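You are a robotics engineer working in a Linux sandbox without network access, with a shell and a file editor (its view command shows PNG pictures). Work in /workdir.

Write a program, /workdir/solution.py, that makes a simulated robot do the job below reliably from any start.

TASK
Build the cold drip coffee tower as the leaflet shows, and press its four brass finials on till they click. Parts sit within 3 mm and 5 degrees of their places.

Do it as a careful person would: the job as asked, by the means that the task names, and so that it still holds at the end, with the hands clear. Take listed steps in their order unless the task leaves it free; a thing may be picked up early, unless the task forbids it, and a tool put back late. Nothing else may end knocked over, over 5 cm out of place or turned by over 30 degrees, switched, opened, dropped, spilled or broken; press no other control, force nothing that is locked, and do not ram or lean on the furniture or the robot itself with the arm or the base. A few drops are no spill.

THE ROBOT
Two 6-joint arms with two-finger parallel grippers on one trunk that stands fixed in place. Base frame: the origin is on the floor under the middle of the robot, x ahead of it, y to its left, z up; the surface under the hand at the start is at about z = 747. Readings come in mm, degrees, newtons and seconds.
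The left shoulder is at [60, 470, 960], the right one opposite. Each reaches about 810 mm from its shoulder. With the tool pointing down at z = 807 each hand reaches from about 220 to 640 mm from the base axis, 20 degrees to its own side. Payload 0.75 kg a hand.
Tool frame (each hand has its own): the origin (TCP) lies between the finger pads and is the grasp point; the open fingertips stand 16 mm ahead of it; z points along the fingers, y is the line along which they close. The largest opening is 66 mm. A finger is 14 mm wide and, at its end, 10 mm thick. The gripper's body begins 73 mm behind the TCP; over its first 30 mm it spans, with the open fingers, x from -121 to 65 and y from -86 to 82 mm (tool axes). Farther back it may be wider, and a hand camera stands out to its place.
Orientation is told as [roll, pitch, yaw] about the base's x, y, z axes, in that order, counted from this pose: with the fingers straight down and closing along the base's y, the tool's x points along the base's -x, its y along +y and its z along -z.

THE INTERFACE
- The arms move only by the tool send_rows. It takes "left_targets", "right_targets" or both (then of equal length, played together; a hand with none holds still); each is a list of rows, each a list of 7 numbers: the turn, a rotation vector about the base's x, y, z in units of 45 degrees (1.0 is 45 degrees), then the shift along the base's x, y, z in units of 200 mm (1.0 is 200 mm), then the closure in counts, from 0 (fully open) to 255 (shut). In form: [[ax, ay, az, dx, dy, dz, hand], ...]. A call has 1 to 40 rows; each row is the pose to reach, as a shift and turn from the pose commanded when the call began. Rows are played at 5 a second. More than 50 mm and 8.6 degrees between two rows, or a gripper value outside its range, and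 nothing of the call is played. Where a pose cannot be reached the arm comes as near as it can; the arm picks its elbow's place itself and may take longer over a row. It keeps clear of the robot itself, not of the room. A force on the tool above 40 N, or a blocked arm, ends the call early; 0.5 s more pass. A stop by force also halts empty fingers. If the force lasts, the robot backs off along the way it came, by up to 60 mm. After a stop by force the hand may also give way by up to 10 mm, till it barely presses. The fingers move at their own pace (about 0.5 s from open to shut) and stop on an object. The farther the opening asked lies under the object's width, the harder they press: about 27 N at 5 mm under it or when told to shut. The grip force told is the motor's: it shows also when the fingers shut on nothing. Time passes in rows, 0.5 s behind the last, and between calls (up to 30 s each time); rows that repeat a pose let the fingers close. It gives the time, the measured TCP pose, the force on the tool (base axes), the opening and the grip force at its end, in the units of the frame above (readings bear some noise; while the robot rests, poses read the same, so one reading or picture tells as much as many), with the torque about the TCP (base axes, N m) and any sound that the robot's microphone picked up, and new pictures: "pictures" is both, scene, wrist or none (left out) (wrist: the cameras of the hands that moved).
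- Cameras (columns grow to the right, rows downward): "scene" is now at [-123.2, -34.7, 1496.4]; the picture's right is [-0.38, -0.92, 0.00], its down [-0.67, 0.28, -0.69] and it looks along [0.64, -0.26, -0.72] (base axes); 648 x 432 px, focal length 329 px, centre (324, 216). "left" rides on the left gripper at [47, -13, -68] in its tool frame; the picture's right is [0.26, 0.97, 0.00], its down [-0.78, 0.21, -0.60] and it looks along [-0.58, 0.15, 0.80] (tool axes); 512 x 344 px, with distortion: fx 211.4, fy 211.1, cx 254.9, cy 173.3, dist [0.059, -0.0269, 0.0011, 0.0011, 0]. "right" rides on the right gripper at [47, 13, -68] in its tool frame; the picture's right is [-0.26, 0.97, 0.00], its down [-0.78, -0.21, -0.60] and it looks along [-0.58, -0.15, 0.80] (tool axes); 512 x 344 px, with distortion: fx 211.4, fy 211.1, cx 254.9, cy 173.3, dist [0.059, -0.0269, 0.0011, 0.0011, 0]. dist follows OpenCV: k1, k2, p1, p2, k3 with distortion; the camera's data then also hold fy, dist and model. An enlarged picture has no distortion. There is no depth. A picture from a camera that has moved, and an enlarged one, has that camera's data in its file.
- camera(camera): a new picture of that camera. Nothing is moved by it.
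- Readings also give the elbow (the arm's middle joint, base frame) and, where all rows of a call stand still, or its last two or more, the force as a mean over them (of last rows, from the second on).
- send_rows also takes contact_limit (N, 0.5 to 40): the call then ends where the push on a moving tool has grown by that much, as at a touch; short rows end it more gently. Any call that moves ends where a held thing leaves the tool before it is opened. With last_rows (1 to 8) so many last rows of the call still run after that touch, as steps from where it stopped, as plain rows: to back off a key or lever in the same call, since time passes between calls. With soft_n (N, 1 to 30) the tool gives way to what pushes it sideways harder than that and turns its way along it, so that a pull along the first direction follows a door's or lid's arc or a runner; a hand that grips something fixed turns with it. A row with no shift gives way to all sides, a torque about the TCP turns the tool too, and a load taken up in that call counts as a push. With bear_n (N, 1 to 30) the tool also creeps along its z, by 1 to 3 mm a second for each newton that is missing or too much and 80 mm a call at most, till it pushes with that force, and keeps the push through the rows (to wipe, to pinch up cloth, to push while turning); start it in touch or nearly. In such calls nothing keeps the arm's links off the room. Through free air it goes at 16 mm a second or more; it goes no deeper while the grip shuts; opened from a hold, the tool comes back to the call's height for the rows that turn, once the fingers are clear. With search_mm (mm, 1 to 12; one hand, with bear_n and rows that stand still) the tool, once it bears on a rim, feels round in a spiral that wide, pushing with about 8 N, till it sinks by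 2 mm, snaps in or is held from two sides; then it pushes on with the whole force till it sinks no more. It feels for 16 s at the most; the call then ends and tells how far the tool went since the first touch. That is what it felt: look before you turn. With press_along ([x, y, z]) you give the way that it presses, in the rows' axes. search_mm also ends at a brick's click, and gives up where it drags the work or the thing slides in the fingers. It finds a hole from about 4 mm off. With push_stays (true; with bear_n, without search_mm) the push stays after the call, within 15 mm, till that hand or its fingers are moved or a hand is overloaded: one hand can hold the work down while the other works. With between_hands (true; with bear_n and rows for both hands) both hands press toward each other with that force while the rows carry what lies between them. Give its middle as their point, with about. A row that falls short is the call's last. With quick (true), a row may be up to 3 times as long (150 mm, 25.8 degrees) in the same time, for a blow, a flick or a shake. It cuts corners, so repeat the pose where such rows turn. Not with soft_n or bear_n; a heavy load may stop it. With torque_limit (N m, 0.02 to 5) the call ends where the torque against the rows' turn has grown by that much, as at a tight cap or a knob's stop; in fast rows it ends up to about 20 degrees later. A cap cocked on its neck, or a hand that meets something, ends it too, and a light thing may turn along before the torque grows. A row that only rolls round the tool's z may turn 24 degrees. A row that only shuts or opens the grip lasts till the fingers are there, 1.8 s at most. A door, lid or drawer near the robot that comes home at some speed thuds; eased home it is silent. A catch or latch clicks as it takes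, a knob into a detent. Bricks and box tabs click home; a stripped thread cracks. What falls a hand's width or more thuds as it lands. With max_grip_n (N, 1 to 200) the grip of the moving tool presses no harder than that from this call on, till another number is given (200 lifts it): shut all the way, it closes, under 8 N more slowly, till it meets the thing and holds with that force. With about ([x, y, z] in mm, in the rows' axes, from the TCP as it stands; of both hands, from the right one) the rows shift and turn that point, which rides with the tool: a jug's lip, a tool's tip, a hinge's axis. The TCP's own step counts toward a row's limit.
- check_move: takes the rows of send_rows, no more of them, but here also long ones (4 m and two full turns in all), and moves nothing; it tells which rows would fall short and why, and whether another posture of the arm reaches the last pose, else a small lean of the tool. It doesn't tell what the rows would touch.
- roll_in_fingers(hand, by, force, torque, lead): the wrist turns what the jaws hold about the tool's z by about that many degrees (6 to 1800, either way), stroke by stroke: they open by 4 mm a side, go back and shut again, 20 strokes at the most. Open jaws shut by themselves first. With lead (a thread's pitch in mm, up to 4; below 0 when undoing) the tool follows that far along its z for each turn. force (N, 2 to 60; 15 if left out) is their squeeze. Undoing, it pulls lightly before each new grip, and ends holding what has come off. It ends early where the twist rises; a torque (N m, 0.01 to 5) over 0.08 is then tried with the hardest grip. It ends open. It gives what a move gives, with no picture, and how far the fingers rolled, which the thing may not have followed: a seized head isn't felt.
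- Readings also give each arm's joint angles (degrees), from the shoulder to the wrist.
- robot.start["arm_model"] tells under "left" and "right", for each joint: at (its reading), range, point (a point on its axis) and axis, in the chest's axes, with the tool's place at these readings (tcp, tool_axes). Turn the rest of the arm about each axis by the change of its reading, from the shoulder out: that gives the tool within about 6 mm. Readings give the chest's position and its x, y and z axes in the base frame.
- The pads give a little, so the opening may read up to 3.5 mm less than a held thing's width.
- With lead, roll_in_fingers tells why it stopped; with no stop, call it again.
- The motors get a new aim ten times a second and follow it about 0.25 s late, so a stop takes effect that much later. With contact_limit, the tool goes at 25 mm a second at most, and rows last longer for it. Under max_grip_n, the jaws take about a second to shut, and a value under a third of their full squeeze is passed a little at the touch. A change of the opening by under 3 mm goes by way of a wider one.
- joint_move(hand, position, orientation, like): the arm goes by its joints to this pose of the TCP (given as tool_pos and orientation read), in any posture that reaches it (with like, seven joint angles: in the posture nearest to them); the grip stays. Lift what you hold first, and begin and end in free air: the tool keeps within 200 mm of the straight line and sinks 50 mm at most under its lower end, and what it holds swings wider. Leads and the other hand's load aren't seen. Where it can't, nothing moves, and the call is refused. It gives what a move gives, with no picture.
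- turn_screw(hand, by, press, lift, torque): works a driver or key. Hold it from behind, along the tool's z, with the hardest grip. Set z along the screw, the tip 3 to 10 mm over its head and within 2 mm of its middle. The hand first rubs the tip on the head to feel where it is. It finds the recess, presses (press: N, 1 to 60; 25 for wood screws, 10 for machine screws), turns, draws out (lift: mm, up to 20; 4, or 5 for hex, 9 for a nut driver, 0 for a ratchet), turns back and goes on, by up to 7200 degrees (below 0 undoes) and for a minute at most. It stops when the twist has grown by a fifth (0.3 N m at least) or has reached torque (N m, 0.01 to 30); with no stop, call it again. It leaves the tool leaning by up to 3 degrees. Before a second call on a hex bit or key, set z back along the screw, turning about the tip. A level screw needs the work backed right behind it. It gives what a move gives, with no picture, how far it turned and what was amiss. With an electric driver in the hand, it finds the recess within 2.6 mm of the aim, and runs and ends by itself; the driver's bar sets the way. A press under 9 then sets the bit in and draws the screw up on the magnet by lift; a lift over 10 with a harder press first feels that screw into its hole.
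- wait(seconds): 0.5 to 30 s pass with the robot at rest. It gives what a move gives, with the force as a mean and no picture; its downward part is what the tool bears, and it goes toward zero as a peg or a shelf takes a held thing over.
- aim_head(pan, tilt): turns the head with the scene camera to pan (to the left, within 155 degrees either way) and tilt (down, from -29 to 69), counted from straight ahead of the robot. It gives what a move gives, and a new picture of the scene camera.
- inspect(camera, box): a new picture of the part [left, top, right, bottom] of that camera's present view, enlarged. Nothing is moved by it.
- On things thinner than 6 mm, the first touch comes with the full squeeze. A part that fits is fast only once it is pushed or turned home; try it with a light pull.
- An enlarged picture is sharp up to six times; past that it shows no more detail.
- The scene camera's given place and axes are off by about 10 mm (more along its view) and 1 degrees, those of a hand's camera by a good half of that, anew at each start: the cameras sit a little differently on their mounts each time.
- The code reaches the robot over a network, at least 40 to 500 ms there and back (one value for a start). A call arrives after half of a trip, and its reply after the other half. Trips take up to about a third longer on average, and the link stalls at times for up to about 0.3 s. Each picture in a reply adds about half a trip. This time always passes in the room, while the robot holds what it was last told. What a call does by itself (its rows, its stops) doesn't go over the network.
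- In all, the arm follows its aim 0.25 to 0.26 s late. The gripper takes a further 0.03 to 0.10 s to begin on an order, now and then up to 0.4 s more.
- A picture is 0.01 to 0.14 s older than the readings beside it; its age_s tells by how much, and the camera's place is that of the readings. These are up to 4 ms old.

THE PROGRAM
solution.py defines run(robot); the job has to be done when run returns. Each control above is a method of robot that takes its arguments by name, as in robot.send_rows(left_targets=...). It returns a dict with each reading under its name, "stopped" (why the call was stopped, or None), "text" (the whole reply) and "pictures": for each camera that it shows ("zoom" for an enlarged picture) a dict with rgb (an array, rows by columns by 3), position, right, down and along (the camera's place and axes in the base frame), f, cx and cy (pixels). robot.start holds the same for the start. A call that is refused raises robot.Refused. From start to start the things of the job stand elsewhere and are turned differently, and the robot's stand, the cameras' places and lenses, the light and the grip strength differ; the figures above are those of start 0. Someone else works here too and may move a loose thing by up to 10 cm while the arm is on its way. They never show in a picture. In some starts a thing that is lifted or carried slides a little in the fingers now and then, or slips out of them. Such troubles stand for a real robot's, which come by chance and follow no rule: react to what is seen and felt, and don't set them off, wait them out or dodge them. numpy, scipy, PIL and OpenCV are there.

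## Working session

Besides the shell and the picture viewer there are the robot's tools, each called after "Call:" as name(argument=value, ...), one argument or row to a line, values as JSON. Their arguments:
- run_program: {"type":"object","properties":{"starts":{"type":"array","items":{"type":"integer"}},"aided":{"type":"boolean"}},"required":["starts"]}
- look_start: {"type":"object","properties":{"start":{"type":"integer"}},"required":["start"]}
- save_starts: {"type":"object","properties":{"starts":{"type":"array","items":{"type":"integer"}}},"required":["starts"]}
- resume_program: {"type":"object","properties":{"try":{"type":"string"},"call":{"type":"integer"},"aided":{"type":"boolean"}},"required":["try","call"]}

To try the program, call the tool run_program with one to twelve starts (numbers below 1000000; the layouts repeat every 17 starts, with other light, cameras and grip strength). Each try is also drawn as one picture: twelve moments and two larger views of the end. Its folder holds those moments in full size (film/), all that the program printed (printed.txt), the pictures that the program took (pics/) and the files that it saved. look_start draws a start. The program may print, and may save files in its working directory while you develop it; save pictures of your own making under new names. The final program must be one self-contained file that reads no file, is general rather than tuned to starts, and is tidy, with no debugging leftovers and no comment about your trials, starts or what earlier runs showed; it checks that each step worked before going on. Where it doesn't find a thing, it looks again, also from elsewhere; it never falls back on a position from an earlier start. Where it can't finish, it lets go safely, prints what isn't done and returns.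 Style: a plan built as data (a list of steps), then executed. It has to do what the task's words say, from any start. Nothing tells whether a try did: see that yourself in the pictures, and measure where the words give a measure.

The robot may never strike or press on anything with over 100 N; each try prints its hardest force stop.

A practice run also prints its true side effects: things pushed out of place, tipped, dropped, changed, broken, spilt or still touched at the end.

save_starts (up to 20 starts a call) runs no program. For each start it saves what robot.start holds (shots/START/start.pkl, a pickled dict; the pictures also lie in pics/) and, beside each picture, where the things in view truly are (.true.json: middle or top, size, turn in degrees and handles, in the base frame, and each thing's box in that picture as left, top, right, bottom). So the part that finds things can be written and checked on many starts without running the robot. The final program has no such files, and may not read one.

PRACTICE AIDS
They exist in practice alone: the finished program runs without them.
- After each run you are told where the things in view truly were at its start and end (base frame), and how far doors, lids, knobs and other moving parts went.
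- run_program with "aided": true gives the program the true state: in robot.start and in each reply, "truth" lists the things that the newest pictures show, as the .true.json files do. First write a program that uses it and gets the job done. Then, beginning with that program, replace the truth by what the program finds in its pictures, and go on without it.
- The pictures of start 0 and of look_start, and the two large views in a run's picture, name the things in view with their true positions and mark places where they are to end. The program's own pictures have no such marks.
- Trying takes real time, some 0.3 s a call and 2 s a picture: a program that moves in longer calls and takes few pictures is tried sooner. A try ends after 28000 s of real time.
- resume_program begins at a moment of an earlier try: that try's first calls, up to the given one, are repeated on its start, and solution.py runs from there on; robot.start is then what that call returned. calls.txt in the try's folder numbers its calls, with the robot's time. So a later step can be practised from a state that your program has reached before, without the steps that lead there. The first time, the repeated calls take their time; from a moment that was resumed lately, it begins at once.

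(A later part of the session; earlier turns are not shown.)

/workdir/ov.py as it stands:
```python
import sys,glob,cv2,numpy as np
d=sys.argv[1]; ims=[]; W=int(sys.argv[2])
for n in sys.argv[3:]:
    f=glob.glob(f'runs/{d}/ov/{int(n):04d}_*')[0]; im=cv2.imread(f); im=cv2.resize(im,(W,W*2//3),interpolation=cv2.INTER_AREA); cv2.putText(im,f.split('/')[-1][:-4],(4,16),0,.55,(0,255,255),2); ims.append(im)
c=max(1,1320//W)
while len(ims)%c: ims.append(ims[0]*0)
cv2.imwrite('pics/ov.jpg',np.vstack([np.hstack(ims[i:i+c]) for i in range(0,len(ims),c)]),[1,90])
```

Call:
run_program(
  starts=[126,127,128,129,130,131,132,133,134,135,148,152],
)

```text
start 126: the program ran to its end; ended at 1550 s after 820 calls; force stops 0; side effects: none; picture: runs/026_start126/film.png
truly, at the start (base frame, mm): tower base middle [431.0, -8.0, 765.0], turned 76.0 degrees; long pillar middle [635.0, -195.0, 823.0], turned -90.0 degrees; short pillar middle [583.0, -195.0, 799.0], turned -90.0 degrees; long pillar middle [635.0, -245.0, 823.0], turned -90.0 degrees; short pillar middle [583.0, -245.0, 799.0], turned -90.0 degrees; long pillar middle [635.0, -295.0, 823.0], turned -90.0 degrees; short pillar middle [583.0, -295.0, 799.0], turned -90.0 degrees; long pillar middle [635.0, -345.0, 823.0], turned -90.0 degrees; short pillar middle [583.0, -345.0, 799.0], turned -90.0 degrees; square wooden plate middle [408.0, 184.0, 766.0], turned -87.0 degrees; square wooden plate middle [568.0, 192.0, 766.0], turned -87.0 degrees; small glass carafe middle [380.0, -236.0, 779.0], turned 120.0 degrees; coffee chamber middle [465.0, -416.0, 784.0], turned 12.0 degrees; white filter middle [625.0, -64.0, 770.0], turned -2.0 degrees; blue water jar middle [505.0, -296.0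, 819.0], turned -90.0 degrees; wooden jar lid middle [590.0, 15.0, 760.0], turned 91.0 degrees
truly, at the end (base frame, mm): tower base middle [431.0, -8.0, 765.0], turned 76.0 degrees; long pillar middle [372.0, -42.0, 833.0], turned -70.0 degrees; short pillar middle [489.0, 27.0, 925.0], turned -13.0 degrees; short pillar middle [466.0, -66.0, 925.0], turned -5.0 degrees; long pillar middle [396.0, 51.0, 833.0], turned -72.0 degrees; short pillar middle [372.0, -42.0, 925.0], turned -45.0 degrees; short pillar middle [396.0, 51.0, 925.0], turned -131.0 degrees; square wooden plate middle [430.0, -7.0, 954.0], turned -14.0 degrees; square wooden plate middle [431.0, -7.0, 878.0], turned -104.0 degrees; small glass carafe middle [431.0, -7.0, 799.0], turned 106.0 degrees; coffee chamber middle [431.0, -7.0, 876.0], turned 46.0 degrees; white filter middle [431.0, -6.0, 884.0], turned 4.0 degrees; blue water jar middle [431.0, -7.0, 973.0], turned -65.0 degrees; wooden jar lid middle [431.0, -6.0, 1025.0], turned 76.0 degrees; drip needle middle [432.0, -6.0, 1001.0], turned 15.0 degrees; brass finial middle [396.0, 51.0, 969.0], turned 155.0 degrees
The tower is built.
calls 820 t 1550.2 cpu 394 MB 197

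start 127: the program ran to its end; ended at 997 s after 369 calls; force stops 0; side effects: none; picture: runs/026_start127/film.png
truly, at the start (base frame, mm): tower base middle [444.0, 68.0, 765.0], turned -166.0 degrees; long pillar middle [646.0, -176.0, 823.0], turned -89.0 degrees; short pillar middle [594.0, -177.0, 799.0], turned -89.0 degrees; long pillar middle [647.0, -226.0, 823.0], turned -89.0 degrees; short pillar middle [595.0, -227.0, 799.0], turned -89.0 degrees; long pillar middle [648.0, -276.0, 823.0], turned -89.0 degrees; short pillar middle [596.0, -277.0, 799.0], turned -89.0 degrees; long pillar middle [649.0, -326.0, 823.0], turned -89.0 degrees; short pillar middle [597.0, -327.0, 799.0], turned -89.0 degrees; square wooden plate middle [452.0, 250.0, 766.0], turned -91.0 degrees; square wooden plate middle [612.0, 246.0, 766.0], turned -91.0 degrees; small glass carafe middle [390.0, -196.0, 779.0], turned -57.0 degrees; coffee chamber middle [638.0, -59.0, 784.0], turned 135.0 degrees; white filter middle [400.0, -85.0, 770.0], turned 111.0 degrees; blue water jar middle [503.0, -198.0, 819.0], turned -91.0 degrees; wooden jar lid middle [430.0, -421.0, 760.0], turned 19.0 degrees
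truly, at the end (base frame, mm): tower base middle [444.0, 68.0, 765.0], turned -166.0 degrees; long pillar middle [479.0, 126.0, 833.0], turned -25.0 degrees; short pillar middle [593.0, -178.0, 799.0], turned -90.0 degrees; long pillar middle [409.0, 10.0, 833.0], turned -55.0 degrees; short pillar middle [593.0, -228.0, 799.0], turned -89.0 degrees; long pillar middle [386.0, 103.0, 833.0], turned -45.0 degrees; short pillar middle [594.0, -278.0, 799.0], turned -89.0 degrees; long pillar middle [502.0, 33.0, 833.0], turned -46.0 degrees; short pillar middle [595.0, -328.0, 799.0], turned -89.0 degrees; square wooden plate middle [444.0, 67.0, 878.0], turned -76.0 degrees; square wooden plate middle [612.0, 246.0, 766.0], turned -91.0 degrees; small glass carafe middle [445.0, 69.0, 799.0], turned 27.0 degrees; coffee chamber middle [708.0, -83.0, 773.0], turned 97.0 degrees; white filter middle [400.0, -85.0, 770.0], turned 111.0 degrees; blue water jar middle [503.0, -198.0, 819.0], turned -91.0 degrees; wooden jar lid middle [430.0, -421.0, 760.0], turned 19.0 degrees
TEST DROP finial [601.  -9. 913.]
Setback: test drop.
The finial has slipped out.
Setback: no way was found to grasp the finial.
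Setback: no way was found to grasp the finial.
Setback: the left arm was stopped: stopped in row 11 (left hand): the held thing left the tool; the commanded pose is now the measured one.
The plate has slipped out.
TEST DROP plate [448. 251. 821.]
Setback: test drop.
The plate has slipped out.
Setback: the chamber is not where it was.
Setback: no way was found to grasp the chamber.
Setback: no way was found to grasp the chamber.
Setback: no way was found to grasp the chamber.
Setback: no way was found to grasp the chamber.
Setback: no way was found to grasp the chamber.
Setback: no way was found to grasp the chamber.
Setback: no way was found to grasp the chamber.
Setback: no way was found to grasp the chamber.
Setback: no way was found to grasp the chamber.
Giving up, as there were too many setbacks. Not done: coffee chamber, filter, short pillars, upper plate, finials, water jar, lid, needle.
calls 369 t 996.4 cpu 402 MB 197

start 128: the program ran to its end; ended at 1582 s after 786 calls; force stops 0; side effects: none; picture: runs/026_start128/film.png
truly, at the start (base frame, mm): tower base middle [432.0, 21.0, 765.0], turned -92.0 degrees; long pillar middle [588.0, -139.0, 823.0], turned -69.0 degrees; short pillar middle [539.0, -158.0, 799.0], turned -69.0 degrees; long pillar middle [606.0, -186.0, 823.0], turned -69.0 degrees; short pillar middle [557.0, -205.0, 799.0], turned -69.0 degrees; long pillar middle [623.0, -233.0, 823.0], turned -69.0 degrees; short pillar middle [575.0, -251.0, 799.0], turned -69.0 degrees; long pillar middle [641.0, -280.0, 823.0], turned -69.0 degrees; short pillar middle [593.0, -298.0, 799.0], turned -69.0 degrees; square wooden plate middle [438.0, 208.0, 766.0], turned -89.0 degrees; square wooden plate middle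 [598.0, 210.0, 766.0], turned -89.0 degrees; small glass carafe middle [392.0, -363.0, 779.0], turned 25.0 degrees; coffee chamber middle [559.0, -20.0, 784.0], turned -15.0 degrees; white filter middle [343.0, -180.0, 770.0], turned -147.0 degrees; blue water jar middle [451.0, -221.0, 819.0], turned -88.0 degrees; wooden jar lid middle [297.0, 157.0, 760.0], turned 43.0 degrees
truly, at the end (base frame, mm): tower base middle [432.0, 21.0, 765.0], turned -92.0 degrees; short pillar middle [384.0, -26.0, 925.0], turned -31.0 degrees; long pillar middle [386.0, 70.0, 833.0], turned -12.0 degrees; short pillar middle [385.0, 70.0, 925.0], turned -102.0 degrees; long pillar middle [383.0, -26.0, 833.0], turned -30.0 degrees; square wooden plate middle [433.0, 20.0, 954.0], turned -91.0 degrees; square wooden plate middle [432.0, 21.0, 878.0], turned -92.0 degrees; small glass carafe middle [433.0, 22.0, 799.0], turned 89.0 degrees; coffee chamber middle [432.0, 21.0, 876.0], turned -66.0 degrees; white filter middle [431.0, 19.0, 884.0], turned -127.0 degrees; blue water jar middle [432.0, 21.0, 973.0], turned -50.0 degrees; wooden jar lid middle [433.0, 22.0, 1025.0], turned 105.0 degrees; drip needle middle [433.0, 21.0, 1001.0], turned -61.0 degrees; brass finial middle [482.0, 67.0, 969.0], turned -93.0 degrees; brass finial middle [479.0, -29.0, 969.0], turned 160.0 degrees; brass finial middle [385.0, 70.0, 969.0], turned -16.0 degrees
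The tower is built.
calls 786 t 1582.2 cpu 400 MB 197

start 129: the program ran to its end; ended at 1711 s after 826 calls; force stops 0; side effects: none; picture: runs/026_start129/film.png
truly, at the start (base frame, mm): tower base middle [444.0, -13.0, 765.0], turned 0.0 degrees; long pillar middle [708.0, -103.0, 823.0], turned -124.0 degrees; short pillar middle [665.0, -74.0, 799.0], turned -124.0 degrees; long pillar middle [680.0, -144.0, 823.0], turned -124.0 degrees; short pillar middle [637.0, -115.0, 799.0], turned -124.0 degrees; long pillar middle [652.0, -186.0, 823.0], turned -124.0 degrees; short pillar middle [609.0, -157.0, 799.0], turned -124.0 degrees; long pillar middle [624.0, -227.0, 823.0], turned -124.0 degrees; short pillar middle [581.0, -198.0, 799.0], turned -124.0 degrees; square wooden plate middle [393.0, 227.0, 766.0], turned -91.0 degrees; square wooden plate middle [553.0, 224.0, 766.0], turned -91.0 degrees; small glass carafe middle [327.0, -254.0, 779.0], turned -11.0 degrees; coffee chamber middle [531.0, -371.0, 784.0], turned 122.0 degrees; white filter middle [400.0, -395.0, 770.0], turned -45.0 degrees; blue water jar middle [453.0, -238.0, 819.0], turned -87.0 degrees; wooden jar lid middle [325.0, -138.0, 760.0], turned 92.0 degrees
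truly, at the end (base frame, mm): tower base middle [444.0, -13.0, 765.0], turned 0.0 degrees; long pillar middle [397.0, -62.0, 833.0], turned -169.0 degrees; short pillar middle [397.0, -61.0, 925.0], turned -120.0 degrees; short pillar middle [493.0, -61.0, 925.0], turned -120.0 degrees; long pillar middle [396.0, 34.0, 833.0], turned -87.0 degrees; short pillar middle [493.0, 35.0, 925.0], turned -130.0 degrees; long pillar middle [492.0, 35.0, 833.0], turned -100.0 degrees; short pillar middle [397.0, 34.0, 925.0], turned -119.0 degrees; square wooden plate middle [445.0, -12.0, 954.0], turned -180.0 degrees; square wooden plate middle [445.0, -13.0, 878.0], turned -90.0 degrees; small glass carafe middle [445.0, -12.0, 799.0], turned 49.0 degrees; coffee chamber middle [445.0, -13.0, 876.0], turned 152.0 degrees; white filter middle [445.0, -12.0, 884.0], turned 25.0 degrees; blue water jar middle [444.0, -13.0, 973.0], turned -50.0 degrees; wooden jar lid middle [445.0, -13.0, 1025.0], turned 162.0 degrees; drip needle middle [445.0, -12.0, 1001.0], turned -79.0 degrees
TEST DROP plate [395. 222. 822.]
Setback: test drop.
The plate has slipped out.
The tower is built.
calls 826 t 1711.2 cpu 437 MB 196

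start 130: the program ran to its end; ended at 123 s after 53 calls; force stops 0; side effects: none; picture: runs/026_start130/film.png
truly, at the start (base frame, mm): tower base middle [474.0, 5.0, 765.0], turned -105.0 degrees; long pillar middle [606.0, -140.0, 823.0], turned -90.0 degrees; short pillar middle [554.0, -140.0, 799.0], turned -90.0 degrees; long pillar middle [606.0, -190.0, 823.0], turned -90.0 degrees; short pillar middle [554.0, -190.0, 799.0], turned -90.0 degrees; long pillar middle [606.0, -240.0, 823.0], turned -90.0 degrees; short pillar middle [554.0, -240.0, 799.0], turned -90.0 degrees; long pillar middle [606.0, -290.0, 823.0], turned -90.0 degrees; short pillar middle [554.0, -290.0, 799.0], turned -90.0 degrees; square wooden plate middle [394.0, 259.0, 766.0], turned -103.0 degrees; square wooden plate middle [550.0, 223.0, 766.0], turned -103.0 degrees; small glass carafe middle [421.0, -426.0, 779.0], turned 6.0 degrees; coffee chamber middle [700.0, -171.0, 784.0], turned -93.0 degrees; white filter middle [335.0, -115.0, 770.0], turned -124.0 degrees; blue water jar middle [460.0, -246.0, 819.0], turned -91.0 degrees; wooden jar lid middle [656.0, -386.0, 760.0], turned -10.0 degrees
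truly, at the end (base frame, mm): tower base middle [474.0, 5.0, 765.0], turned -105.0 degrees; long pillar middle [606.0, -140.0, 823.0], turned -90.0 degrees; short pillar middle [554.0, -140.0, 799.0], turned -90.0 degrees; long pillar middle [606.0, -190.0, 823.0], turned -90.0 degrees; short pillar middle [554.0, -190.0, 799.0], turned -90.0 degrees; long pillar middle [606.0, -240.0, 823.0], turned -90.0 degrees; short pillar middle [554.0, -240.0, 799.0], turned -90.0 degrees; long pillar middle [606.0, -290.0, 823.0], turned -90.0 degrees; short pillar middle [554.0, -290.0, 799.0], turned -90.0 degrees; square wooden plate middle [394.0, 259.0, 766.0], turned -103.0 degrees; square wooden plate middle [550.0, 223.0, 766.0], turned -103.0 degrees; small glass carafe middle [421.0, -426.0, 779.0], turned 6.0 degrees; coffee chamber middle [700.0, -171.0, 784.0], turned -93.0 degrees; white filter middle [335.0, -115.0, 770.0], turned -124.0 degrees; blue water jar middle [460.0, -246.0, 819.0], turned -91.0 degrees; wooden jar lid middle [656.0, -386.0, 760.0], turned -10.0 degrees
ution.py", line 1716, in shut_in
    while (parts := loose_parts(trial, step)) and (seats := free_seats(trial, step)):
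                                                            ~~~~~~~~~~^^^^^^^^^^^^^
  File "solution.py", line 1702, in free_seats
    supports, done = world.built[step.on], world.built.setdefault(step.name, [])
                     ~~~~~~~~~~~^^^^^^^^^
KeyError: 'coffee chamber'

calls 53 t 122.9 cpu 104 MB 223

start 131: the program ran to its end; ended at 2240 s after 781 calls; force stops 0; side effects: none; picture: runs/026_start131/film.png
truly, at the start (base frame, mm): tower base middle [423.0, 17.0, 765.0], turned 1.0 degrees; long pillar middle [670.0, -166.0, 823.0], turned -110.0 degrees; short pillar middle [621.0, -149.0, 799.0], turned -110.0 degrees; long pillar middle [653.0, -213.0, 823.0], turned -110.0 degrees; short pillar middle [604.0, -196.0, 799.0], turned -110.0 degrees; long pillar middle [636.0, -260.0, 823.0], turned -110.0 degrees; short pillar middle [587.0, -243.0, 799.0], turned -110.0 degrees; long pillar middle [619.0, -307.0, 823.0], turned -110.0 degrees; short pillar middle [570.0, -290.0, 799.0], turned -110.0 degrees; square wooden plate middle [432.0, 245.0, 766.0], turned -104.0 degrees; square wooden plate middle [587.0, 206.0, 766.0], turned -104.0 degrees; small glass carafe middle [349.0, -298.0, 779.0], turned 59.0 degrees; coffee chamber middle [556.0, 61.0, 784.0], turned 117.0 degrees; white filter middle [563.0, -28.0, 770.0], turned 117.0 degrees; blue water jar middle [460.0, -295.0, 819.0], turned -86.0 degrees; wooden jar lid middle [410.0, -427.0, 760.0], turned 178.0 degrees
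truly, at the end (base frame, mm): tower base middle [423.0, 17.0, 765.0], turned 1.0 degrees; long pillar middle [376.0, -31.0, 833.0], turned -93.0 degrees; short pillar middle [375.0, 65.0, 925.0], turned -80.0 degrees; long pillar middle [374.0, 65.0, 833.0], turned -68.0 degrees; short pillar middle [377.0, -31.0, 925.0], turned -109.0 degrees; square wooden plate middle [423.0, 18.0, 878.0], turned -179.0 degrees; square wooden plate middle [423.0, 17.0, 954.0], turned -89.0 degrees; small glass carafe middle [424.0, 19.0, 799.0], turned 139.0 degrees; coffee chamber middle [424.0, 17.0, 876.0], turned 157.0 degrees; blue water jar middle [460.0, -295.0, 819.0], turned -86.0 degrees; wooden jar lid middle [410.0, -427.0, 760.0], turned 178.0 degrees; drip needle middle [466.0, -357.0, 805.0], turned -86.0 degrees; brass finial middle [283.0, 311.0, 757.0], turned -4.0 degrees; brass finial middle [301.0, 216.0, 757.0], turned -173.0 degrees; brass finial middle [299.0, 143.0, 757.0], turned -130.0 degrees; new bell middle [360.0, 585.0, 771.0], turned -90.0 degrees
TEST DROP long pillar [ 668. -177.  813.]
Setback: test drop.
The long pillar has slipped out.
TEST DROP finial [300. 138. 807.]
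Setback: test drop.
The finial has slipped out.
Setback: the finial can't be found.
Setback: the finial can't be found.
Setback: the finial can't be found.
Setback: the finial can't be found.
Setback: the finial can't be found.
Setback: the finial can't be found.
Setback: the finial can't be found.
Setback: the finial can't be found.
Setback: the finial can't be found.
Setback: the finial can't be found.
Setback: the finial can't be found.
Setback: the finial can't be found.
Giving up, as there were too many setbacks. Not done: finials, water jar, lid, needle.
calls 781 t 2240.0 cpu 906 MB 210

start 132: the program ran to its end; ended at 1540 s after 832 calls; force stops 0; side effects: none; picture: runs/026_start132/film.png
truly, at the start (base frame, mm): tower base middle [467.0, -13.0, 765.0], turned -74.0 degrees; long pillar middle [678.0, -245.0, 823.0], turned -105.0 degrees; short pillar middle [627.0, -231.0, 799.0], turned -105.0 degrees; long pillar middle [664.0, -293.0, 823.0], turned -105.0 degrees; short pillar middle [614.0, -279.0, 799.0], turned -105.0 degrees; long pillar middle [651.0, -341.0, 823.0], turned -105.0 degrees; short pillar middle [601.0, -327.0, 799.0], turned -105.0 degrees; long pillar middle [638.0, -389.0, 823.0], turned -105.0 degrees; short pillar middle [588.0, -376.0, 799.0], turned -105.0 degrees; square wooden plate middle [445.0, 179.0, 766.0], turned -87.0 degrees; square wooden plate middle [605.0, 187.0, 766.0], turned -87.0 degrees; small glass carafe middle [400.0, -283.0, 779.0], turned 150.0 degrees; coffee chamber middle [646.0, -112.0, 784.0], turned -170.0 degrees; white filter middle [352.0, -387.0, 770.0], turned -50.0 degrees; blue water jar middle [505.0, -296.0, 819.0], turned -90.0 degrees; wooden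 jar lid middle [431.0, -476.0, 760.0], turned 65.0 degrees
truly, at the end (base frame, mm): tower base middle [467.0, -13.0, 765.0], turned -74.0 degrees; long pillar middle [434.0, -72.0, 833.0], turned -76.0 degrees; short pillar middle [408.0, 20.0, 925.0], turned -124.0 degrees; long pillar middle [408.0, 20.0, 833.0], turned -65.0 degrees; short pillar middle [434.0, -72.0, 925.0], turned -45.0 degrees; short pillar middle [526.0, -46.0, 925.0], turned -154.0 degrees; long pillar middle [500.0, 47.0, 833.0], turned -64.0 degrees; short pillar middle [500.0, 47.0, 925.0], turned -133.0 degrees; square wooden plate middle [467.0, -13.0, 954.0], turned -74.0 degrees; square wooden plate middle [467.0, -13.0, 878.0], turned -74.0 degrees; small glass carafe middle [468.0, -12.0, 799.0], turned -164.0 degrees; coffee chamber middle [466.0, -13.0, 876.0], turned -174.0 degrees; white filter middle [467.0, -12.0, 884.0], turned 29.0 degrees; blue water jar middle [467.0, -13.0, 973.0], turned -55.0 degrees; wooden jar lid middle [468.0, -13.0, 1025.0], turned 112.0 degrees; drip needle middle [467.0, -13.0, 1001.0], turned -55.0 degrees
The tower is built.
calls 832 t 1539.8 cpu 383 MB 223

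start 133: the program ran to its end; ended at 440 s after 63 calls; force stops 0; side effects: none; picture: runs/026_start133/film.png
truly, at the start (base frame, mm): tower base middle [425.0, -40.0, 765.0], turned 155.0 degrees; long pillar middle [605.0, -215.0, 823.0], turned -90.0 degrees; short pillar middle [553.0, -215.0, 799.0], turned -90.0 degrees; long pillar middle [605.0, -265.0, 823.0], turned -90.0 degrees; short pillar middle [553.0, -265.0, 799.0], turned -90.0 degrees; long pillar middle [606.0, -315.0, 823.0], turned -90.0 degrees; short pillar middle [554.0, -315.0, 799.0], turned -90.0 degrees; long pillar middle [606.0, -365.0, 823.0], turned -90.0 degrees; short pillar middle [554.0, -365.0, 799.0], turned -90.0 degrees; square wooden plate middle [377.0, 182.0, 766.0], turned -89.0 degrees; square wooden plate middle [537.0, 184.0, 766.0], turned -89.0 degrees; small glass carafe middle [713.0, -284.0, 779.0], turned 152.0 degrees; coffee chamber middle [576.0, -49.0, 784.0], turned 98.0 degrees; white filter middle [568.0, -447.0, 770.0], turned 73.0 degrees; blue water jar middle [460.0, -291.0, 819.0], turned -85.0 degrees; wooden jar lid middle [340.0, -255.0, 760.0], turned 76.0 degrees
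truly, at the end (base frame, mm): tower base middle [425.0, -40.0, 765.0], turned 155.0 degrees; long pillar middle [605.0, -215.0, 823.0], turned -90.0 degrees; short pillar middle [553.0, -215.0, 799.0], turned -90.0 degrees; long pillar middle [605.0, -265.0, 823.0], turned -90.0 degrees; short pillar middle [553.0, -265.0, 799.0], turned -90.0 degrees; long pillar middle [606.0, -315.0, 823.0], turned -90.0 degrees; short pillar middle [554.0, -315.0, 799.0], turned -90.0 degrees; long pillar middle [606.0, -365.0, 823.0], turned -90.0 degrees; short pillar middle [554.0, -365.0, 799.0], turned -90.0 degrees; square wooden plate middle [377.0, 182.0, 766.0], turned -89.0 degrees; square wooden plate middle [537.0, 184.0, 766.0], turned -89.0 degrees; small glass carafe middle [713.0, -284.0, 779.0], turned 152.0 degrees; coffee chamber middle [576.0, -49.0, 784.0], turned 98.0 degrees; white filter middle [568.0, -447.0, 770.0], turned 73.0 degrees; blue water jar middle [460.0, -291.0, 819.0], turned -85.0 degrees; wooden jar lid middle [340.0, -255.0, 760.0], turned 76.0 degrees
Setback: the fingers can't get at the carafe.
Setback: no way was found to grasp the carafe.
Setback: no way was found to grasp the carafe.
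Setback: no way was found to grasp the carafe.
Setback: no way was found to grasp the carafe.
Setback: no way was found to grasp the carafe.
Setback: no way was found to grasp the carafe.
Setback: no way was found to grasp the carafe.
Setback: no way was found to grasp the carafe.
Setback: no way was found to grasp the carafe.
Giving up, as there were too many setbacks. Not done: carafe, long pillars, lower plate, coffee chamber, filter, short pillars, upper plate, finials, water jar, lid, needle.
calls 63 t 440.2 cpu 797 MB 197

start 134: the program ran to its end; ended at 1580 s after 827 calls; force stops 0; side effects: none; picture: runs/026_start134/film.png
truly, at the start (base frame, mm): tower base middle [474.0, -47.0, 765.0], turned 71.0 degrees; long pillar middle [597.0, -230.0, 823.0], turned -83.0 degrees; short pillar middle [545.0, -236.0, 799.0], turned -83.0 degrees; long pillar middle [603.0, -280.0, 823.0], turned -83.0 degrees; short pillar middle [551.0, -286.0, 799.0], turned -83.0 degrees; long pillar middle [608.0, -330.0, 823.0], turned -83.0 degrees; short pillar middle [557.0, -336.0, 799.0], turned -83.0 degrees; long pillar middle [614.0, -379.0, 823.0], turned -83.0 degrees; short pillar middle [563.0, -385.0, 799.0], turned -83.0 degrees; square wooden plate middle [396.0, 142.0, 766.0], turned -92.0 degrees; square wooden plate middle [556.0, 137.0, 766.0], turned -92.0 degrees; small glass carafe middle [567.0, -496.0, 779.0], turned 151.0 degrees; coffee chamber middle [692.0, -203.0, 784.0], turned 110.0 degrees; white filter middle [323.0, -385.0, 770.0], turned 77.0 degrees; blue water jar middle [405.0, -315.0, 819.0], turned -96.0 degrees; wooden jar lid middle [297.0, -39.0, 760.0], turned -12.0 degrees
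truly, at the end (base frame, mm): tower base middle [474.0, -47.0, 765.0], turned 71.0 degrees; long pillar middle [414.0, -77.0, 833.0], turned -68.0 degrees; short pillar middle [414.0, -77.0, 925.0], turned -69.0 degrees; long pillar middle [505.0, -108.0, 833.0], turned -87.0 degrees; short pillar middle [505.0, -108.0, 925.0], turned -80.0 degrees; long pillar middle [444.0, 14.0, 833.0], turned -75.0 degrees; short pillar middle [445.0, 14.0, 925.0], turned -72.0 degrees; square wooden plate middle [475.0, -47.0, 954.0], turned -109.0 degrees; square wooden plate middle [475.0, -46.0, 878.0], turned -109.0 degrees; small glass carafe middle [475.0, -46.0, 799.0], turned -156.0 degrees; coffee chamber middle [474.0, -46.0, 876.0], turned 127.0 degrees; white filter middle [474.0, -46.0, 884.0], turned 139.0 degrees; blue water jar middle [475.0, -46.0, 973.0], turned -50.0 degrees; wooden jar lid middle [476.0, -46.0, 1025.0], turned -14.0 degrees; drip needle middle [476.0, -46.0, 1001.0], turned -77.0 degrees; brass finial middle [414.0, -77.0, 969.0], turned 124.0 degrees
The tower is built.
calls 827 t 1579.8 cpu 404 MB 223

start 135: the program ran to its end; ended at 1595 s after 734 calls; force stops 0; side effects: none; picture: runs/026_start135/film.png
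truly, at the start (base frame, mm): tower base middle [538.0, 1.0, 765.0], turned -99.0 degrees; long pillar middle [674.0, -136.0, 823.0], turned -93.0 degrees; short pillar middle [622.0, -133.0, 799.0], turned -93.0 degrees; long pillar middle [672.0, -186.0, 823.0], turned -93.0 degrees; short pillar middle [620.0, -183.0, 799.0], turned -93.0 degrees; long pillar middle [669.0, -236.0, 823.0], turned -93.0 degrees; short pillar middle [617.0, -233.0, 799.0], turned -93.0 degrees; long pillar middle [667.0, -286.0, 823.0], turned -93.0 degrees; short pillar middle [615.0, -283.0, 799.0], turned -93.0 degrees; square wooden plate middle [386.0, 236.0, 766.0], turned -98.0 degrees; square wooden plate middle [544.0, 212.0, 766.0], turned -98.0 degrees; small glass carafe middle [298.0, -372.0, 779.0], turned -91.0 degrees; coffee chamber middle [567.0, -367.0, 784.0], turned 79.0 degrees; white filter middle [467.0, -384.0, 770.0], turned 156.0 degrees; blue water jar middle [386.0, -251.0, 819.0], turned -89.0 degrees; wooden jar lid middle [344.0, -64.0, 760.0], turned -81.0 degrees
truly, at the end (base frame, mm): tower base middle [538.0, 1.0, 765.0], turned -99.0 degrees; long pillar middle [483.0, -39.0, 833.0], turned -90.0 degrees; short pillar middle [484.0, -39.0, 925.0], turned -99.0 degrees; short pillar middle [578.0, -54.0, 926.0], turned -64.0 degrees; long pillar middle [578.0, -54.0, 833.0], turned -56.0 degrees; short pillar middle [499.0, 55.0, 925.0], turned -48.0 degrees; long pillar middle [498.0, 56.0, 833.0], turned -49.0 degrees; square wooden plate middle [539.0, 1.0, 954.0], turned -9.0 degrees; square wooden plate middle [538.0, 1.0, 878.0], turned -99.0 degrees; small glass carafe middle [539.0, 2.0, 799.0], turned -11.0 degrees; coffee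 chamber middle [539.0, 1.0, 876.0], turned 170.0 degrees; white filter middle [538.0, 1.0, 884.0], turned 117.0 degrees; blue water jar middle [386.0, -251.0, 819.0], turned -89.0 degrees; wooden jar lid middle [344.0, -64.0, 760.0], turned -81.0 degrees; drip needle middle [389.0, -313.0, 805.0], turned -89.0 degrees; brass finial middle [447.0, 403.0, 757.0], turned -144.0 degrees
TEST DROP plate [548. 206. 821.]
Setback: test drop.
The plate has slipped out.
TEST DROP short pillar [ 615. -189.  819.]
Setback: test drop.
The short pillar has slipped out.
Setback: the left arm was stopped: stopped in row 11 (left hand): the held thing left the tool; the commanded pose is now the measured one.
The plate has slipped out.
Setback: something is in the way of the left arm.
Setback: something is in the way of the left arm.
Setback: something is in the way of the left arm.
Setback: something is in the way of the left arm.
Setback: something is in the way of the left arm.
Setback: something is in the way of the left arm.
Setback: something is in the way of the left arm.
Setback: something is in the way of the left arm.
Setback: something is in the way of the left arm.
Setback: something is in the way of the left arm.
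Setback: the fingers can't get at the finial.
Setback: the fingers can't get at the finial.
Giving up, as there were too many setbacks. Not done: finials, water jar, lid, needle.
calls 734 t 1595.3 cpu 538 MB 196

start 148: the program ran to its end; ended at 649 s after 299 calls; force stops 0; side effects: none; picture: runs/026_start148/film.png
truly, at the start (base frame, mm): tower base middle [423.0, 17.0, 765.0], turned 1.0 degrees; long pillar middle [670.0, -166.0, 823.0], turned -110.0 degrees; short pillar middle [621.0, -149.0, 799.0], turned -110.0 degrees; long pillar middle [653.0, -213.0, 823.0], turned -110.0 degrees; short pillar middle [604.0, -196.0, 799.0], turned -110.0 degrees; long pillar middle [636.0, -260.0, 823.0], turned -110.0 degrees; short pillar middle [587.0, -243.0, 799.0], turned -110.0 degrees; long pillar middle [619.0, -307.0, 823.0], turned -110.0 degrees; short pillar middle [570.0, -290.0, 799.0], turned -110.0 degrees; square wooden plate middle [432.0, 245.0, 766.0], turned -104.0 degrees; square wooden plate middle [587.0, 206.0, 766.0], turned -104.0 degrees; small glass carafe middle [349.0, -298.0, 779.0], turned 59.0 degrees; coffee chamber middle [556.0, 61.0, 784.0], turned 117.0 degrees; white filter middle [563.0, -28.0, 770.0], turned 117.0 degrees; blue water jar middle [460.0, -295.0, 819.0], turned -86.0 degrees; wooden jar lid middle [410.0, -427.0, 760.0], turned 178.0 degrees
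truly, at the end (base frame, mm): tower base middle [423.0, 17.0, 765.0], turned 1.0 degrees; long pillar middle [376.0, -32.0, 833.0], turned -109.0 degrees; short pillar middle [620.0, -149.0, 799.0], turned -111.0 degrees; long pillar middle [472.0, -30.0, 833.0], turned -78.0 degrees; short pillar middle [602.0, -196.0, 799.0], turned -110.0 degrees; long pillar middle [374.0, 64.0, 833.0], turned -68.0 degrees; short pillar middle [585.0, -243.0, 799.0], turned -110.0 degrees; long pillar middle [470.0, 67.0, 833.0], turned -79.0 degrees; short pillar middle [567.0, -290.0, 799.0], turned -110.0 degrees; square wooden plate middle [423.0, 17.0, 878.0], turned -179.0 degrees; square wooden plate middle [587.0, 206.0, 766.0], turned -104.0 degrees; small glass carafe middle [424.0, 18.0, 799.0], turned 129.0 degrees; coffee chamber middle [624.0, 87.0, 773.0], turned 112.0 degrees; white filter middle [563.0, -28.0, 770.0], turned 117.0 degrees; blue water jar middle [460.0, -295.0, 819.0], turned -86.0 degrees; wooden jar lid middle [410.0, -427.0, 760.0], turned 178.0 degrees
Setback: the chamber is not where it was.
Setback: no way was found to grasp the chamber.
Setback: no way was found to grasp the chamber.
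Setback: no way was found to grasp the chamber.
Setback: no way was found to grasp the chamber.
Setback: no way was found to grasp the chamber.
Setback: no way was found to grasp the chamber.
Setback: no way was found to grasp the chamber.
Setback: no way was found to grasp the chamber.
Setback: no way was found to grasp the chamber.
Giving up, as there were too many setbacks. Not done: coffee chamber, filter, short pillars, upper plate, finials, water jar, lid, needle.
calls 299 t 648.6 cpu 291 MB 210

start 152: the program ran to its end; ended at 1796 s after 848 calls; force stops 0; side effects: none; picture: runs/026_start152/film.png
truly, at the start (base frame, mm): tower base middle [538.0, 1.0, 765.0], turned -99.0 degrees; long pillar middle [674.0, -136.0, 823.0], turned -93.0 degrees; short pillar middle [622.0, -133.0, 799.0], turned -93.0 degrees; long pillar middle [672.0, -186.0, 823.0], turned -93.0 degrees; short pillar middle [620.0, -183.0, 799.0], turned -93.0 degrees; long pillar middle [669.0, -236.0, 823.0], turned -93.0 degrees; short pillar middle [617.0, -233.0, 799.0], turned -93.0 degrees; long pillar middle [667.0, -286.0, 823.0], turned -93.0 degrees; short pillar middle [615.0, -283.0, 799.0], turned -93.0 degrees; square wooden plate middle [386.0, 236.0, 766.0], turned -98.0 degrees; square wooden plate middle [544.0, 212.0, 766.0], turned -98.0 degrees; small glass carafe middle [298.0, -372.0, 779.0], turned -91.0 degrees; coffee chamber middle [567.0, -367.0, 784.0], turned 79.0 degrees; white filter middle [467.0, -384.0, 770.0], turned 156.0 degrees; blue water jar middle [386.0, -251.0, 819.0], turned -89.0 degrees; wooden jar lid middle [344.0, -64.0, 760.0], turned -81.0 degrees
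truly, at the end (base frame, mm): tower base middle [538.0, 1.0, 765.0], turned -99.0 degrees; long pillar middle [484.0, -39.0, 833.0], turned -89.0 degrees; short pillar middle [484.0, -39.0, 925.0], turned -104.0 degrees; short pillar middle [499.0, 55.0, 925.0], turned -49.0 degrees; long pillar middle [498.0, 56.0, 833.0], turned -58.0 degrees; square wooden plate middle [538.0, 0.0, 954.0], turned -9.0 degrees; square wooden plate middle [539.0, 1.0, 878.0], turned -99.0 degrees; small glass carafe middle [539.0, 1.0, 799.0], turned -149.0 degrees; coffee chamber middle [538.0, 1.0, 876.0], turned 170.0 degrees; white filter middle [538.0, 1.0, 884.0], turned 117.0 degrees; blue water jar middle [537.0, 1.0, 973.0], turned -16.0 degrees; wooden jar lid middle [538.0, 1.0, 1025.0], turned -28.0 degrees; drip needle middle [538.0, 1.0, 1001.0], turned -67.0 degrees; brass finial middle [578.0, -55.0, 969.0], turned 177.0 degrees; brass finial middle [593.0, 41.0, 969.0], turned 165.0 degrees; brass finial middle [499.0, 55.0, 969.0], turned -27.0 degrees
Setback: the chamber is not where it was.
The tower is built.
calls 848 t 1796.0 cpu 425 MB 196
```

```bash
cd /workdir; for s in 148 127 152; do echo == $s; grep -n -E "chamb [0-9]|>> (pick|find|move)|search|heard" runs/026_start$s/log.txt | sed -E 's/(\[[0-9]+\] [a-z]+) f[0-9]+:.*(chamb [0-9.\/]+).*/\1 \2/' | awk '/>> pick plate/{c=24} c-->0' | cut -c1-130| head -34; done
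```

```text
== 148
276:>> pick plate left tilt 10 h -3 jaw 58 cost 1.1 at [435.  241.7 760.6] (cpu 170)
321:>> pick chamber left tilt 41 h 60 jaw 60 cost 3.8 at [559.1  57.8 747.2] (cpu 183)
324:  [283] left chamb 0.03/0.0/0.0
325:  [284] left chamb 0.03/0.0/0.0
329:>> find_again chamber (cpu 183)
330:  search left 0.08[463.  31.] 0.07[603.  83.] 0.05[511. -10.] 0.05[497.  67.] 0.05[561. -19.]
331:  search left 0.17[616.  81.] 0.15[623.  89.] 0.11[663.  98.] 0.08[586.  87.] 0.04[479.  72.]
332:  search left 0.23[609.  77.] 0.16[624.  89.] 0.12[606.  81.] 0.10[647. 105.] 0.04[664.  91.]
335:  search scene 0.24[603.  75.] 0.05[724. 132.] 0.05[711. -25.] 0.04[737. 273.] 0.04[729. 184.]
336:  search scene 0.48[616.  79.] 0.11[727. -22.] 0.08[734.  79.] 0.06[473. 218.] 0.05[743. 189.]
337:  search scene 0.72[609.  76.] 0.14[718. -22.] 0.08[736. 186.] 0.08[728. 103.] 0.07[501. 284.]
338:  [289] scene chamb 0.63/3.6/5.4
340:>> move_closer chamber (cpu 254)
345:>> move_closer chamber (cpu 257)
350:>> move_closer chamber (cpu 261)
355:>> move_closer chamber (cpu 266)
360:>> move_closer chamber (cpu 270)
365:>> move_closer chamber (cpu 274)
370:>> move_closer chamber (cpu 279)
375:>> move_closer chamber (cpu 283)
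380:>> move_closer chamber (cpu 287)
== 127
323:>> pick plate left tilt 0 h -3 jaw 58 cost 1.2 at [449.5 250.  759.8] (cpu 180)
339:>> find_again plate (cpu 181)
340:  search left 0.25[458. 240.] 0.19[454. 248.] 0.14[449. 160.] 0.10[344. 269.] 0.09[466. 155.]
341:  search left 0.65[451. 251.] 0.64[451. 251.] 0.16[439. 166.] 0.13[438. 166.] 0.10[366. 242.]
344:>> pick plate left tilt 0 h -3 jaw 58 cost 1.2 at [450.4 250.2 760.2] (cpu 245)
368:>> find_again plate (cpu 246)
369:  search left 0.23[454. 249.] 0.22[457. 245.] 0.16[450. 159.] 0.11[470. 157.] 0.07[331. 294.]
370:  search left 0.67[448. 251.] 0.66[448. 251.] 0.17[438. 167.] 0.11[461. 167.] 0.08[364. 254.]
373:>> pick plate left tilt 0 h -3 jaw 58 cost 1.2 at [448.3 251.1 760. ] (cpu 310)
424:>> pick chamber right tilt 41 h 60 jaw 60 cost 2.6 at [637.9 -58.3 747.2] (cpu 322)
427:  [356] right chamb 0.02/0.0/0.0
428:  [357] right chamb 0.01/0.0/0.0
432:>> find_again chamber (cpu 322)
433:  search right 0.12[724. -85.] 0.08[686. -74.] 0.04[611.  -5.] 0.04[734.  31.] 0.02[581. -32.]
434:  search right 0.43[709. -81.] 0.42[701. -73.] 0.09[556.  57.] 0.05[597. -41.] 0.04[588. -25.]
435:  search right 0.61[693. -73.] 0.32[718. -82.] 0.10[590. -31.] 0.06[598. -46.] 0.05[ 677. -114.]
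436:  [359] right chamb 0.56/3.5/6.4
438:>> move_closer chamber (cpu 370)
443:>> move_closer chamber (cpu 374)
448:>> move_closer chamber (cpu 378)
453:>> move_closer chamber (cpu 382)
458:>> move_closer chamber (cpu 386)
463:>> move_closer chamber (cpu 389)
468:>> move_closer chamber (cpu 392)
473:>> move_closer chamber (cpu 395)
478:>> move_closer chamber (cpu 399)
== 152
268:>> pick plate left tilt 28 h -3 jaw 58 cost 2.7 at [544.1 209.1 761.3] (cpu 152)
320:>> pick chamber right tilt 35 h 60 jaw 60 cost 3.1 at [ 561.  -371.1  747. ] (cpu 161)
323:  [279] right chamb 0.01/0.0/0.0
324:  [280] right chamb 0.01/0.0/0.0
328:>> find_again chamber (cpu 162)
329:  search right 0.06[ 599. -475.] 0.04[ 485. -390.] 0.02[ 510. -470.] 0.02[ 466. -453.] 0.01[ 675. -441.]
330:  search right 0.17[ 567. -494.] 0.14[ 467. -442.] 0.13[ 437. -496.] 0.11[ 468. -432.] 0.10[ 456. -427.]
331:  search right 0.16[ 469. -427.] 0.16[ 563. -499.] 0.13[ 469. -436.] 0.12[ 587. -503.] 0.10[ 454. -421.]
334:  search scene 0.14[ 504. -284.] 0.06[ 586. -508.] 0.06[ 524. -319.] 0.05[ 499. -524.] 0.05[ 410. -313.]
335:  search scene 0.81[ 514. -290.] 0.26[ 520. -302.] 0.15[ 561. -512.] 0.08[ 570. -322.] 0.04[ 605. -265.]
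336:  search scene 0.55[ 509. -284.] 0.39[ 524. -304.] 0.11[ 556. -510.] 0.09[ 413. -320.] 0.05[ 619. -258.]
337:  [285] scene chamb 0.84/2.4/2.4
340:>> pick chamber right tilt 41 h 60 jaw 60 cost 2.6 at [ 496.5 -257.1  763.2] (cpu 213)
343:  [289] right chamb 0.81/0.7/0.6
346:  [292] right chamb 0.81/0.3/0.2
348:  [294] right chamb 0.79/0.3/0.1
354:  [300] right chamb 0.83/0.8/1.4
358:  [303] left chamb 0.35/0.0/0.0
359:  [304] scene chamb 0.80/2.1/0.4
360:  [305] right chamb 0.68/1.5/0.3
367:  [311] left chamb 0.38/0.2/0.0
368:  [312] scene chamb 0.72/0.6/0.2
369:  [313] right chamb 0.69/0.5/0.3
378:  [321] left chamb 0.57/0.6/0.3
625:>> pick plate left tilt 35 h -3 jaw 58 cost 4.7 at [386.3 234.1 761.4] (cpu 302)
642:  [545] right chamb 0.66/0.3/0.1
643:  [546] scene chamb 0.53/0.0/0.0
649:  [551] right chamb 0.64/0.1/0.0
650:  [552] scene chamb 0.49/0.0/0.0
659:  [560] right chamb 0.66/1.0/0.2
660:  [561] scene chamb 0.71/0.4/0.0
666:  [566] right chamb 0.70/0.2/0.1
667:  [567] scene chamb 0.69/0.2/0.0
671:>> pick finial left tilt 50 h 3 jaw 33.4 cost 7.9 at [450.6 401.9 747. ] (cpu 325)
```

```bash
cd /workdir; ls runs/026_start148/film; sed -n 316,328p runs/026_start148/log.txt | cut -c1-170; grep -n "chamb" runs/026_start148/log.txt | sed -E 's/(\[[0-9]+\] [a-z]+) f[0-9]+:.*(chamb [0-9.\/]+).*/\1 \2/' | tail -32 | head -14| cut -c1-60; python3 ov.py 026_start148 440 277 278 283 284 289
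```

```text
00_0s.png
01_44s.png
02_66s.png
03_89s.png
04_148s.png
05_194s.png
06_229s.png
07_286s.png
08_357s.png
09_451s.png
10_530s.png
11_649s.png
  [278] right f566: base 0.73/0.1/0.1 caraf 0.78/0.1/0.1 long 0.67/0.2/0.1 long 0.65/0.1/0.2 long 0.64/0.3/0.0 long 0.65/0.2/0.1 plate 0.46/0.1/0.1
  [279] scene f1419: base 0.63/0.1/0.0 caraf 0.88/0.1/0.1 long 0.62/0.2/0.1 long 0.43/0.1/0.0 plate 0.68/4.1/2.0
  [280] left f211: base 0.69/0.8/0.1 caraf 0.79/0.8/0.0 long 0.59/0.2/0.1 long 0.59/0.7/0.0 long 0.53/0.1/0.1 plate 0.47/3.6/1.0
  == FREE plate q0.68 part-seat [ 0.9 -0.3  0.5] lean 0.7 corr [-0.9  0.3  0.5 -0.1  0.8  0.4]
>> bring coffee chamber (cpu 179)
>> pick chamber left tilt 41 h 60 jaw 60 cost 3.8 at [559.1  57.8 747.2] (cpu 183)
#281 t526 send l x3 p[384.9  11.  926.7] F[  8.3 -13.1   1.4] g60.4 0.1  
#282 t530 send l x17 p[556.3  60.3 864.3] F[0.4 0.3 2.2] g60.4 0.0  
  [283] left f211: base 0.67/2.3/0.1 plate 0.45/0.4/0.1 caraf 0.76/0.2/0.1 chamb 0.03/0.0/0.0 filte 0.85/0.7/0.1 long 0.62/0.1/0.2 long 0.67/1.1/0.3
  [284] left f211: chamb 0.03/0.0/0.0
!! Setback in pick the chamber is not where it was
!! Setback in bring the chamber is not where it was
#285 t534 wait  
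344:>> bring coffee chamber (cpu 257)
345:>> move_closer chamber (cpu 257)
346:!! Setback in move_closer no way was found to grasp the 
347:!! Setback in bring no way was found to grasp the chambe
349:>> bring coffee chamber (cpu 260)
350:>> move_closer chamber (cpu 261)
351:!! Setback in move_closer no way was found to grasp the 
352:!! Setback in bring no way was found to grasp the chambe
354:>> bring coffee chamber (cpu 265)
355:>> move_closer chamber (cpu 266)
356:!! Setback in move_closer no way was found to grasp the 
357:!! Setback in bring no way was found to grasp the chambe
359:>> bring coffee chamber (cpu 270)
360:>> move_closer chamber (cpu 270)Traceback (most recent call last):
  File "/workdir/ov.py", line 4, in <module>
    f=glob.glob(f'runs/{d}/ov/{int(n):04d}_*')[0]; im=cv2.imread(f); im=cv2.resize(im,(W,W*2//3),interpolation=cv2.INTER_AREA); cv2.putText(im,f.split('/')[-1][:-4],(4,16),0,.55,(0,255,255),2); ims.append(im)
      ~~~~~~~~~~~~~~~~~~~~~~~~~~~~~~~~~~~~~~~~^^^
IndexError: list index out of range
```

```bash
cd /workdir; ls runs/026_start148/pics | grep -E "png" | awk -F_ '$1>235' | tr '\n' ' '; sed -n 276,315p runs/026_start148/log.txt | grep -E "^#|>>" | cut -c1-120
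```

```text
238_right.png 240_right.png 242_right.png 246_right.png 250_zoom.png 251_zoom.png 252_right.png 255_zoom.png 256_zoom.png 257_right.png 262_zoom.png 263_zoom.png 264_right.png 269_zoom.png 270_zoom.png 271_right.png 276_left.png 279_left.png 281_left.png 289_left.png 291_zoom.png 292_zoom.png 293_left.png 296_zoom.png 297_zoom.png 298_left.png 305_zoom.png 306_zoom.png 307_left.png 311_zoom.png 312_zoom.png 313_left.png 317_left.png 318_left.png 320_left.png 324_zoom.png >> pick plate left tilt 10 h -3 jaw 58 cost 1.1 at [435.  241.7 760.6] (cpu 170)
#243 t459 send l x3 p[252.3 249.6 957.4] F[-1.2 -1.5 -0.6] g57.9 0.1  
#244 t464 send l x19 p[426.3 200.8 812.8] F[-6.7  5.3  2.5] g57.9 0.0  
#246 t467 send l x10 p[427.1 199.4 787.6] F[ 1.6 -2.1  3.9] g57.9 0.2  
#247 t469 send l x6 p[427.3 201.  788.4] F[ 7.1 -5.8 -5.2] g57.9 0.1  
#249 t471 send l x7 p[426.1 201.5 776.6] F[-1.1  2.6  3.3] g57.9 0.0  
#251 t472 send l x4 p[426.9 201.7 773.2] F[-3.3  2.4  3.7] g57.9 0.1  
#252 t474 send l x6 p[429.9 197.9 776. ] F[-0.4  1.4 -7. ] g57.9 0.0  
#253 t476 send l x6 p[427.6 200.9 775.4] F[-5.3  4.1  3.1] g57.9 0.0  
#254 t478 send l x4 p[427.  200.4 775.2] F[-1.5  1.5 -0.3] g57.9 0.1  
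#255 t480 send l x8 p[427.3 200.3 775.4] F[-1.   2.   0.4] g40.3 32.4  
#256 t483 send l x13 p[426.1 199.8 835.5] F[-0.4 -0.3 -7.3] g40.3 32.8  
>> place plate seat [426.1  13.6 872.4] (cpu 171)
#258 t491 send l x34 p[383.4  10.5 935.7] F[  9.8 -15.8   1.7] g40.2 32.6  
#262 t496 send l x6 p[382.4  12.7 919.5] F[ 12.  -15.1  -0.4] g40.2 32.6  
#263 t497 send l x4 p[382.9  11.8 916.9] F[  9.5 -11.   -0.2] g40.2 31.9  
#267 t502 send l x13 p[382.8  11.5 887. ] F[ 0.2 -0.7  3.7] g40.3 32.6  
#268 t504 send l x7 p[383.6  10.4 892.4] F[ 0.1 -0.7 -6. ] g40.3 33.3  
#269 t506 send l x7 p[382.6  12.1 887.4] F[-0.3  1.9  3.6] g40.2 32.7  
#270 t508 send l x7 p[383.5  10.9 890. ] F[ 3.5 -4.9 -3.7] g40.2 32.0  
#271 t510 send l x9 p[383.7  11.2 886.6] F[ 0.8 -3.1  7.8] g40.2 32.6  
#275 t515 send l x5 p[383.7  10.9 886.4] F[ 2.8 -1.7  2.7] g40.2 32.2  
#276 t516 send l x3 p[383.9  10.9 886.4] F[-1.2  3.2  1.1] g58.5 0.0  
#277 t519 send l x10 p[384.7  11.4 923.1] F[ 1.3  0.2 -4.6] g58.5 0.1  
```

```bash
cd /workdir; cat > /tmp/mp.py <<'E'
import sys,glob,cv2,numpy as np
d=sys.argv[1]; W=int(sys.argv[2]); ims=[]
for n in sys.argv[3:]:
    f=(glob.glob(f'/workdir/runs/{d}/film/{n[1:]}_*') if n[0]=='f' else glob.glob(f'/workdir/runs/{d}/pics/{int(n):03d}_*.png'))[0]
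    im=cv2.resize(cv2.imread(f),(W,W*2//3),interpolation=cv2.INTER_AREA); cv2.putText(im,f.split('/')[-1][:-4],(4,16),0,.55,(0,255,255),2); ims.append(im)
c=max(1,1320//W)
while len(ims)%c: ims.append(ims[0]*0)
cv2.imwrite('/workdir/pics/ov.jpg',np.vstack([np.hstack(ims[i:i+c]) for i in range(0,len(ims),c)]),[1,90])
E
python3 /tmp/mp.py 026_start148 440 298 312 313 317 f10 324
```

```text
(no output)
```

View /workdir/pics/ov.jpg

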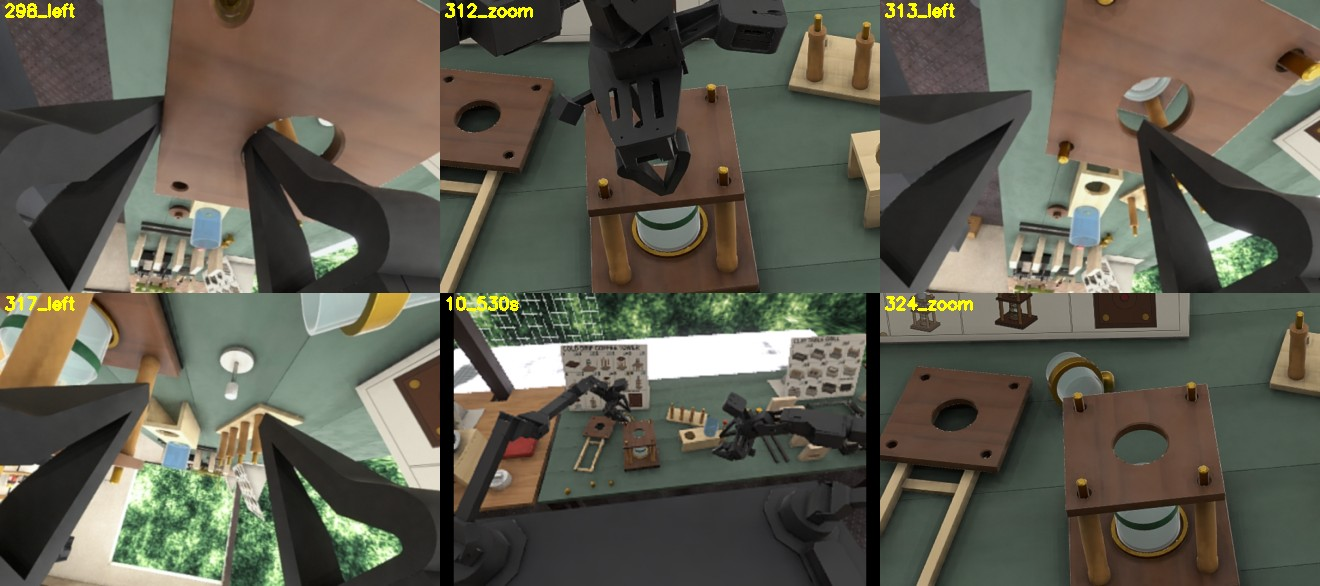

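```bash
cd /workdir; python3 - <<'E'
import cv2,glob,numpy as np
def crop(run,box):
    ims=[]
    for f in sorted(glob.glob(f'runs/{run}/film/*'))[3:11]:
        im=cv2.imread(f); x,y=box; im=cv2.resize(im[y-40:y+40,x-55:x+55],None,fx=1.5,fy=1.5,interpolation=cv2.INTER_CUBIC); cv2.putText(im,f.split('_')[-1][:-4],(2,12),0,.45,(0,255,255),1); ims.append(im)
    return np.hstack(ims)
print(cv2.imread(glob.glob('runs/026_start148/film/*')[0]).shape)
cv2.imwrite('pics/ov.jpg',np.vstack([crop('026_start148',(305,195)),crop('026_start127',(340,180)),crop('026_start152',(425,205))]),[1,92])
E
```

```text
(400, 640, 3)
```

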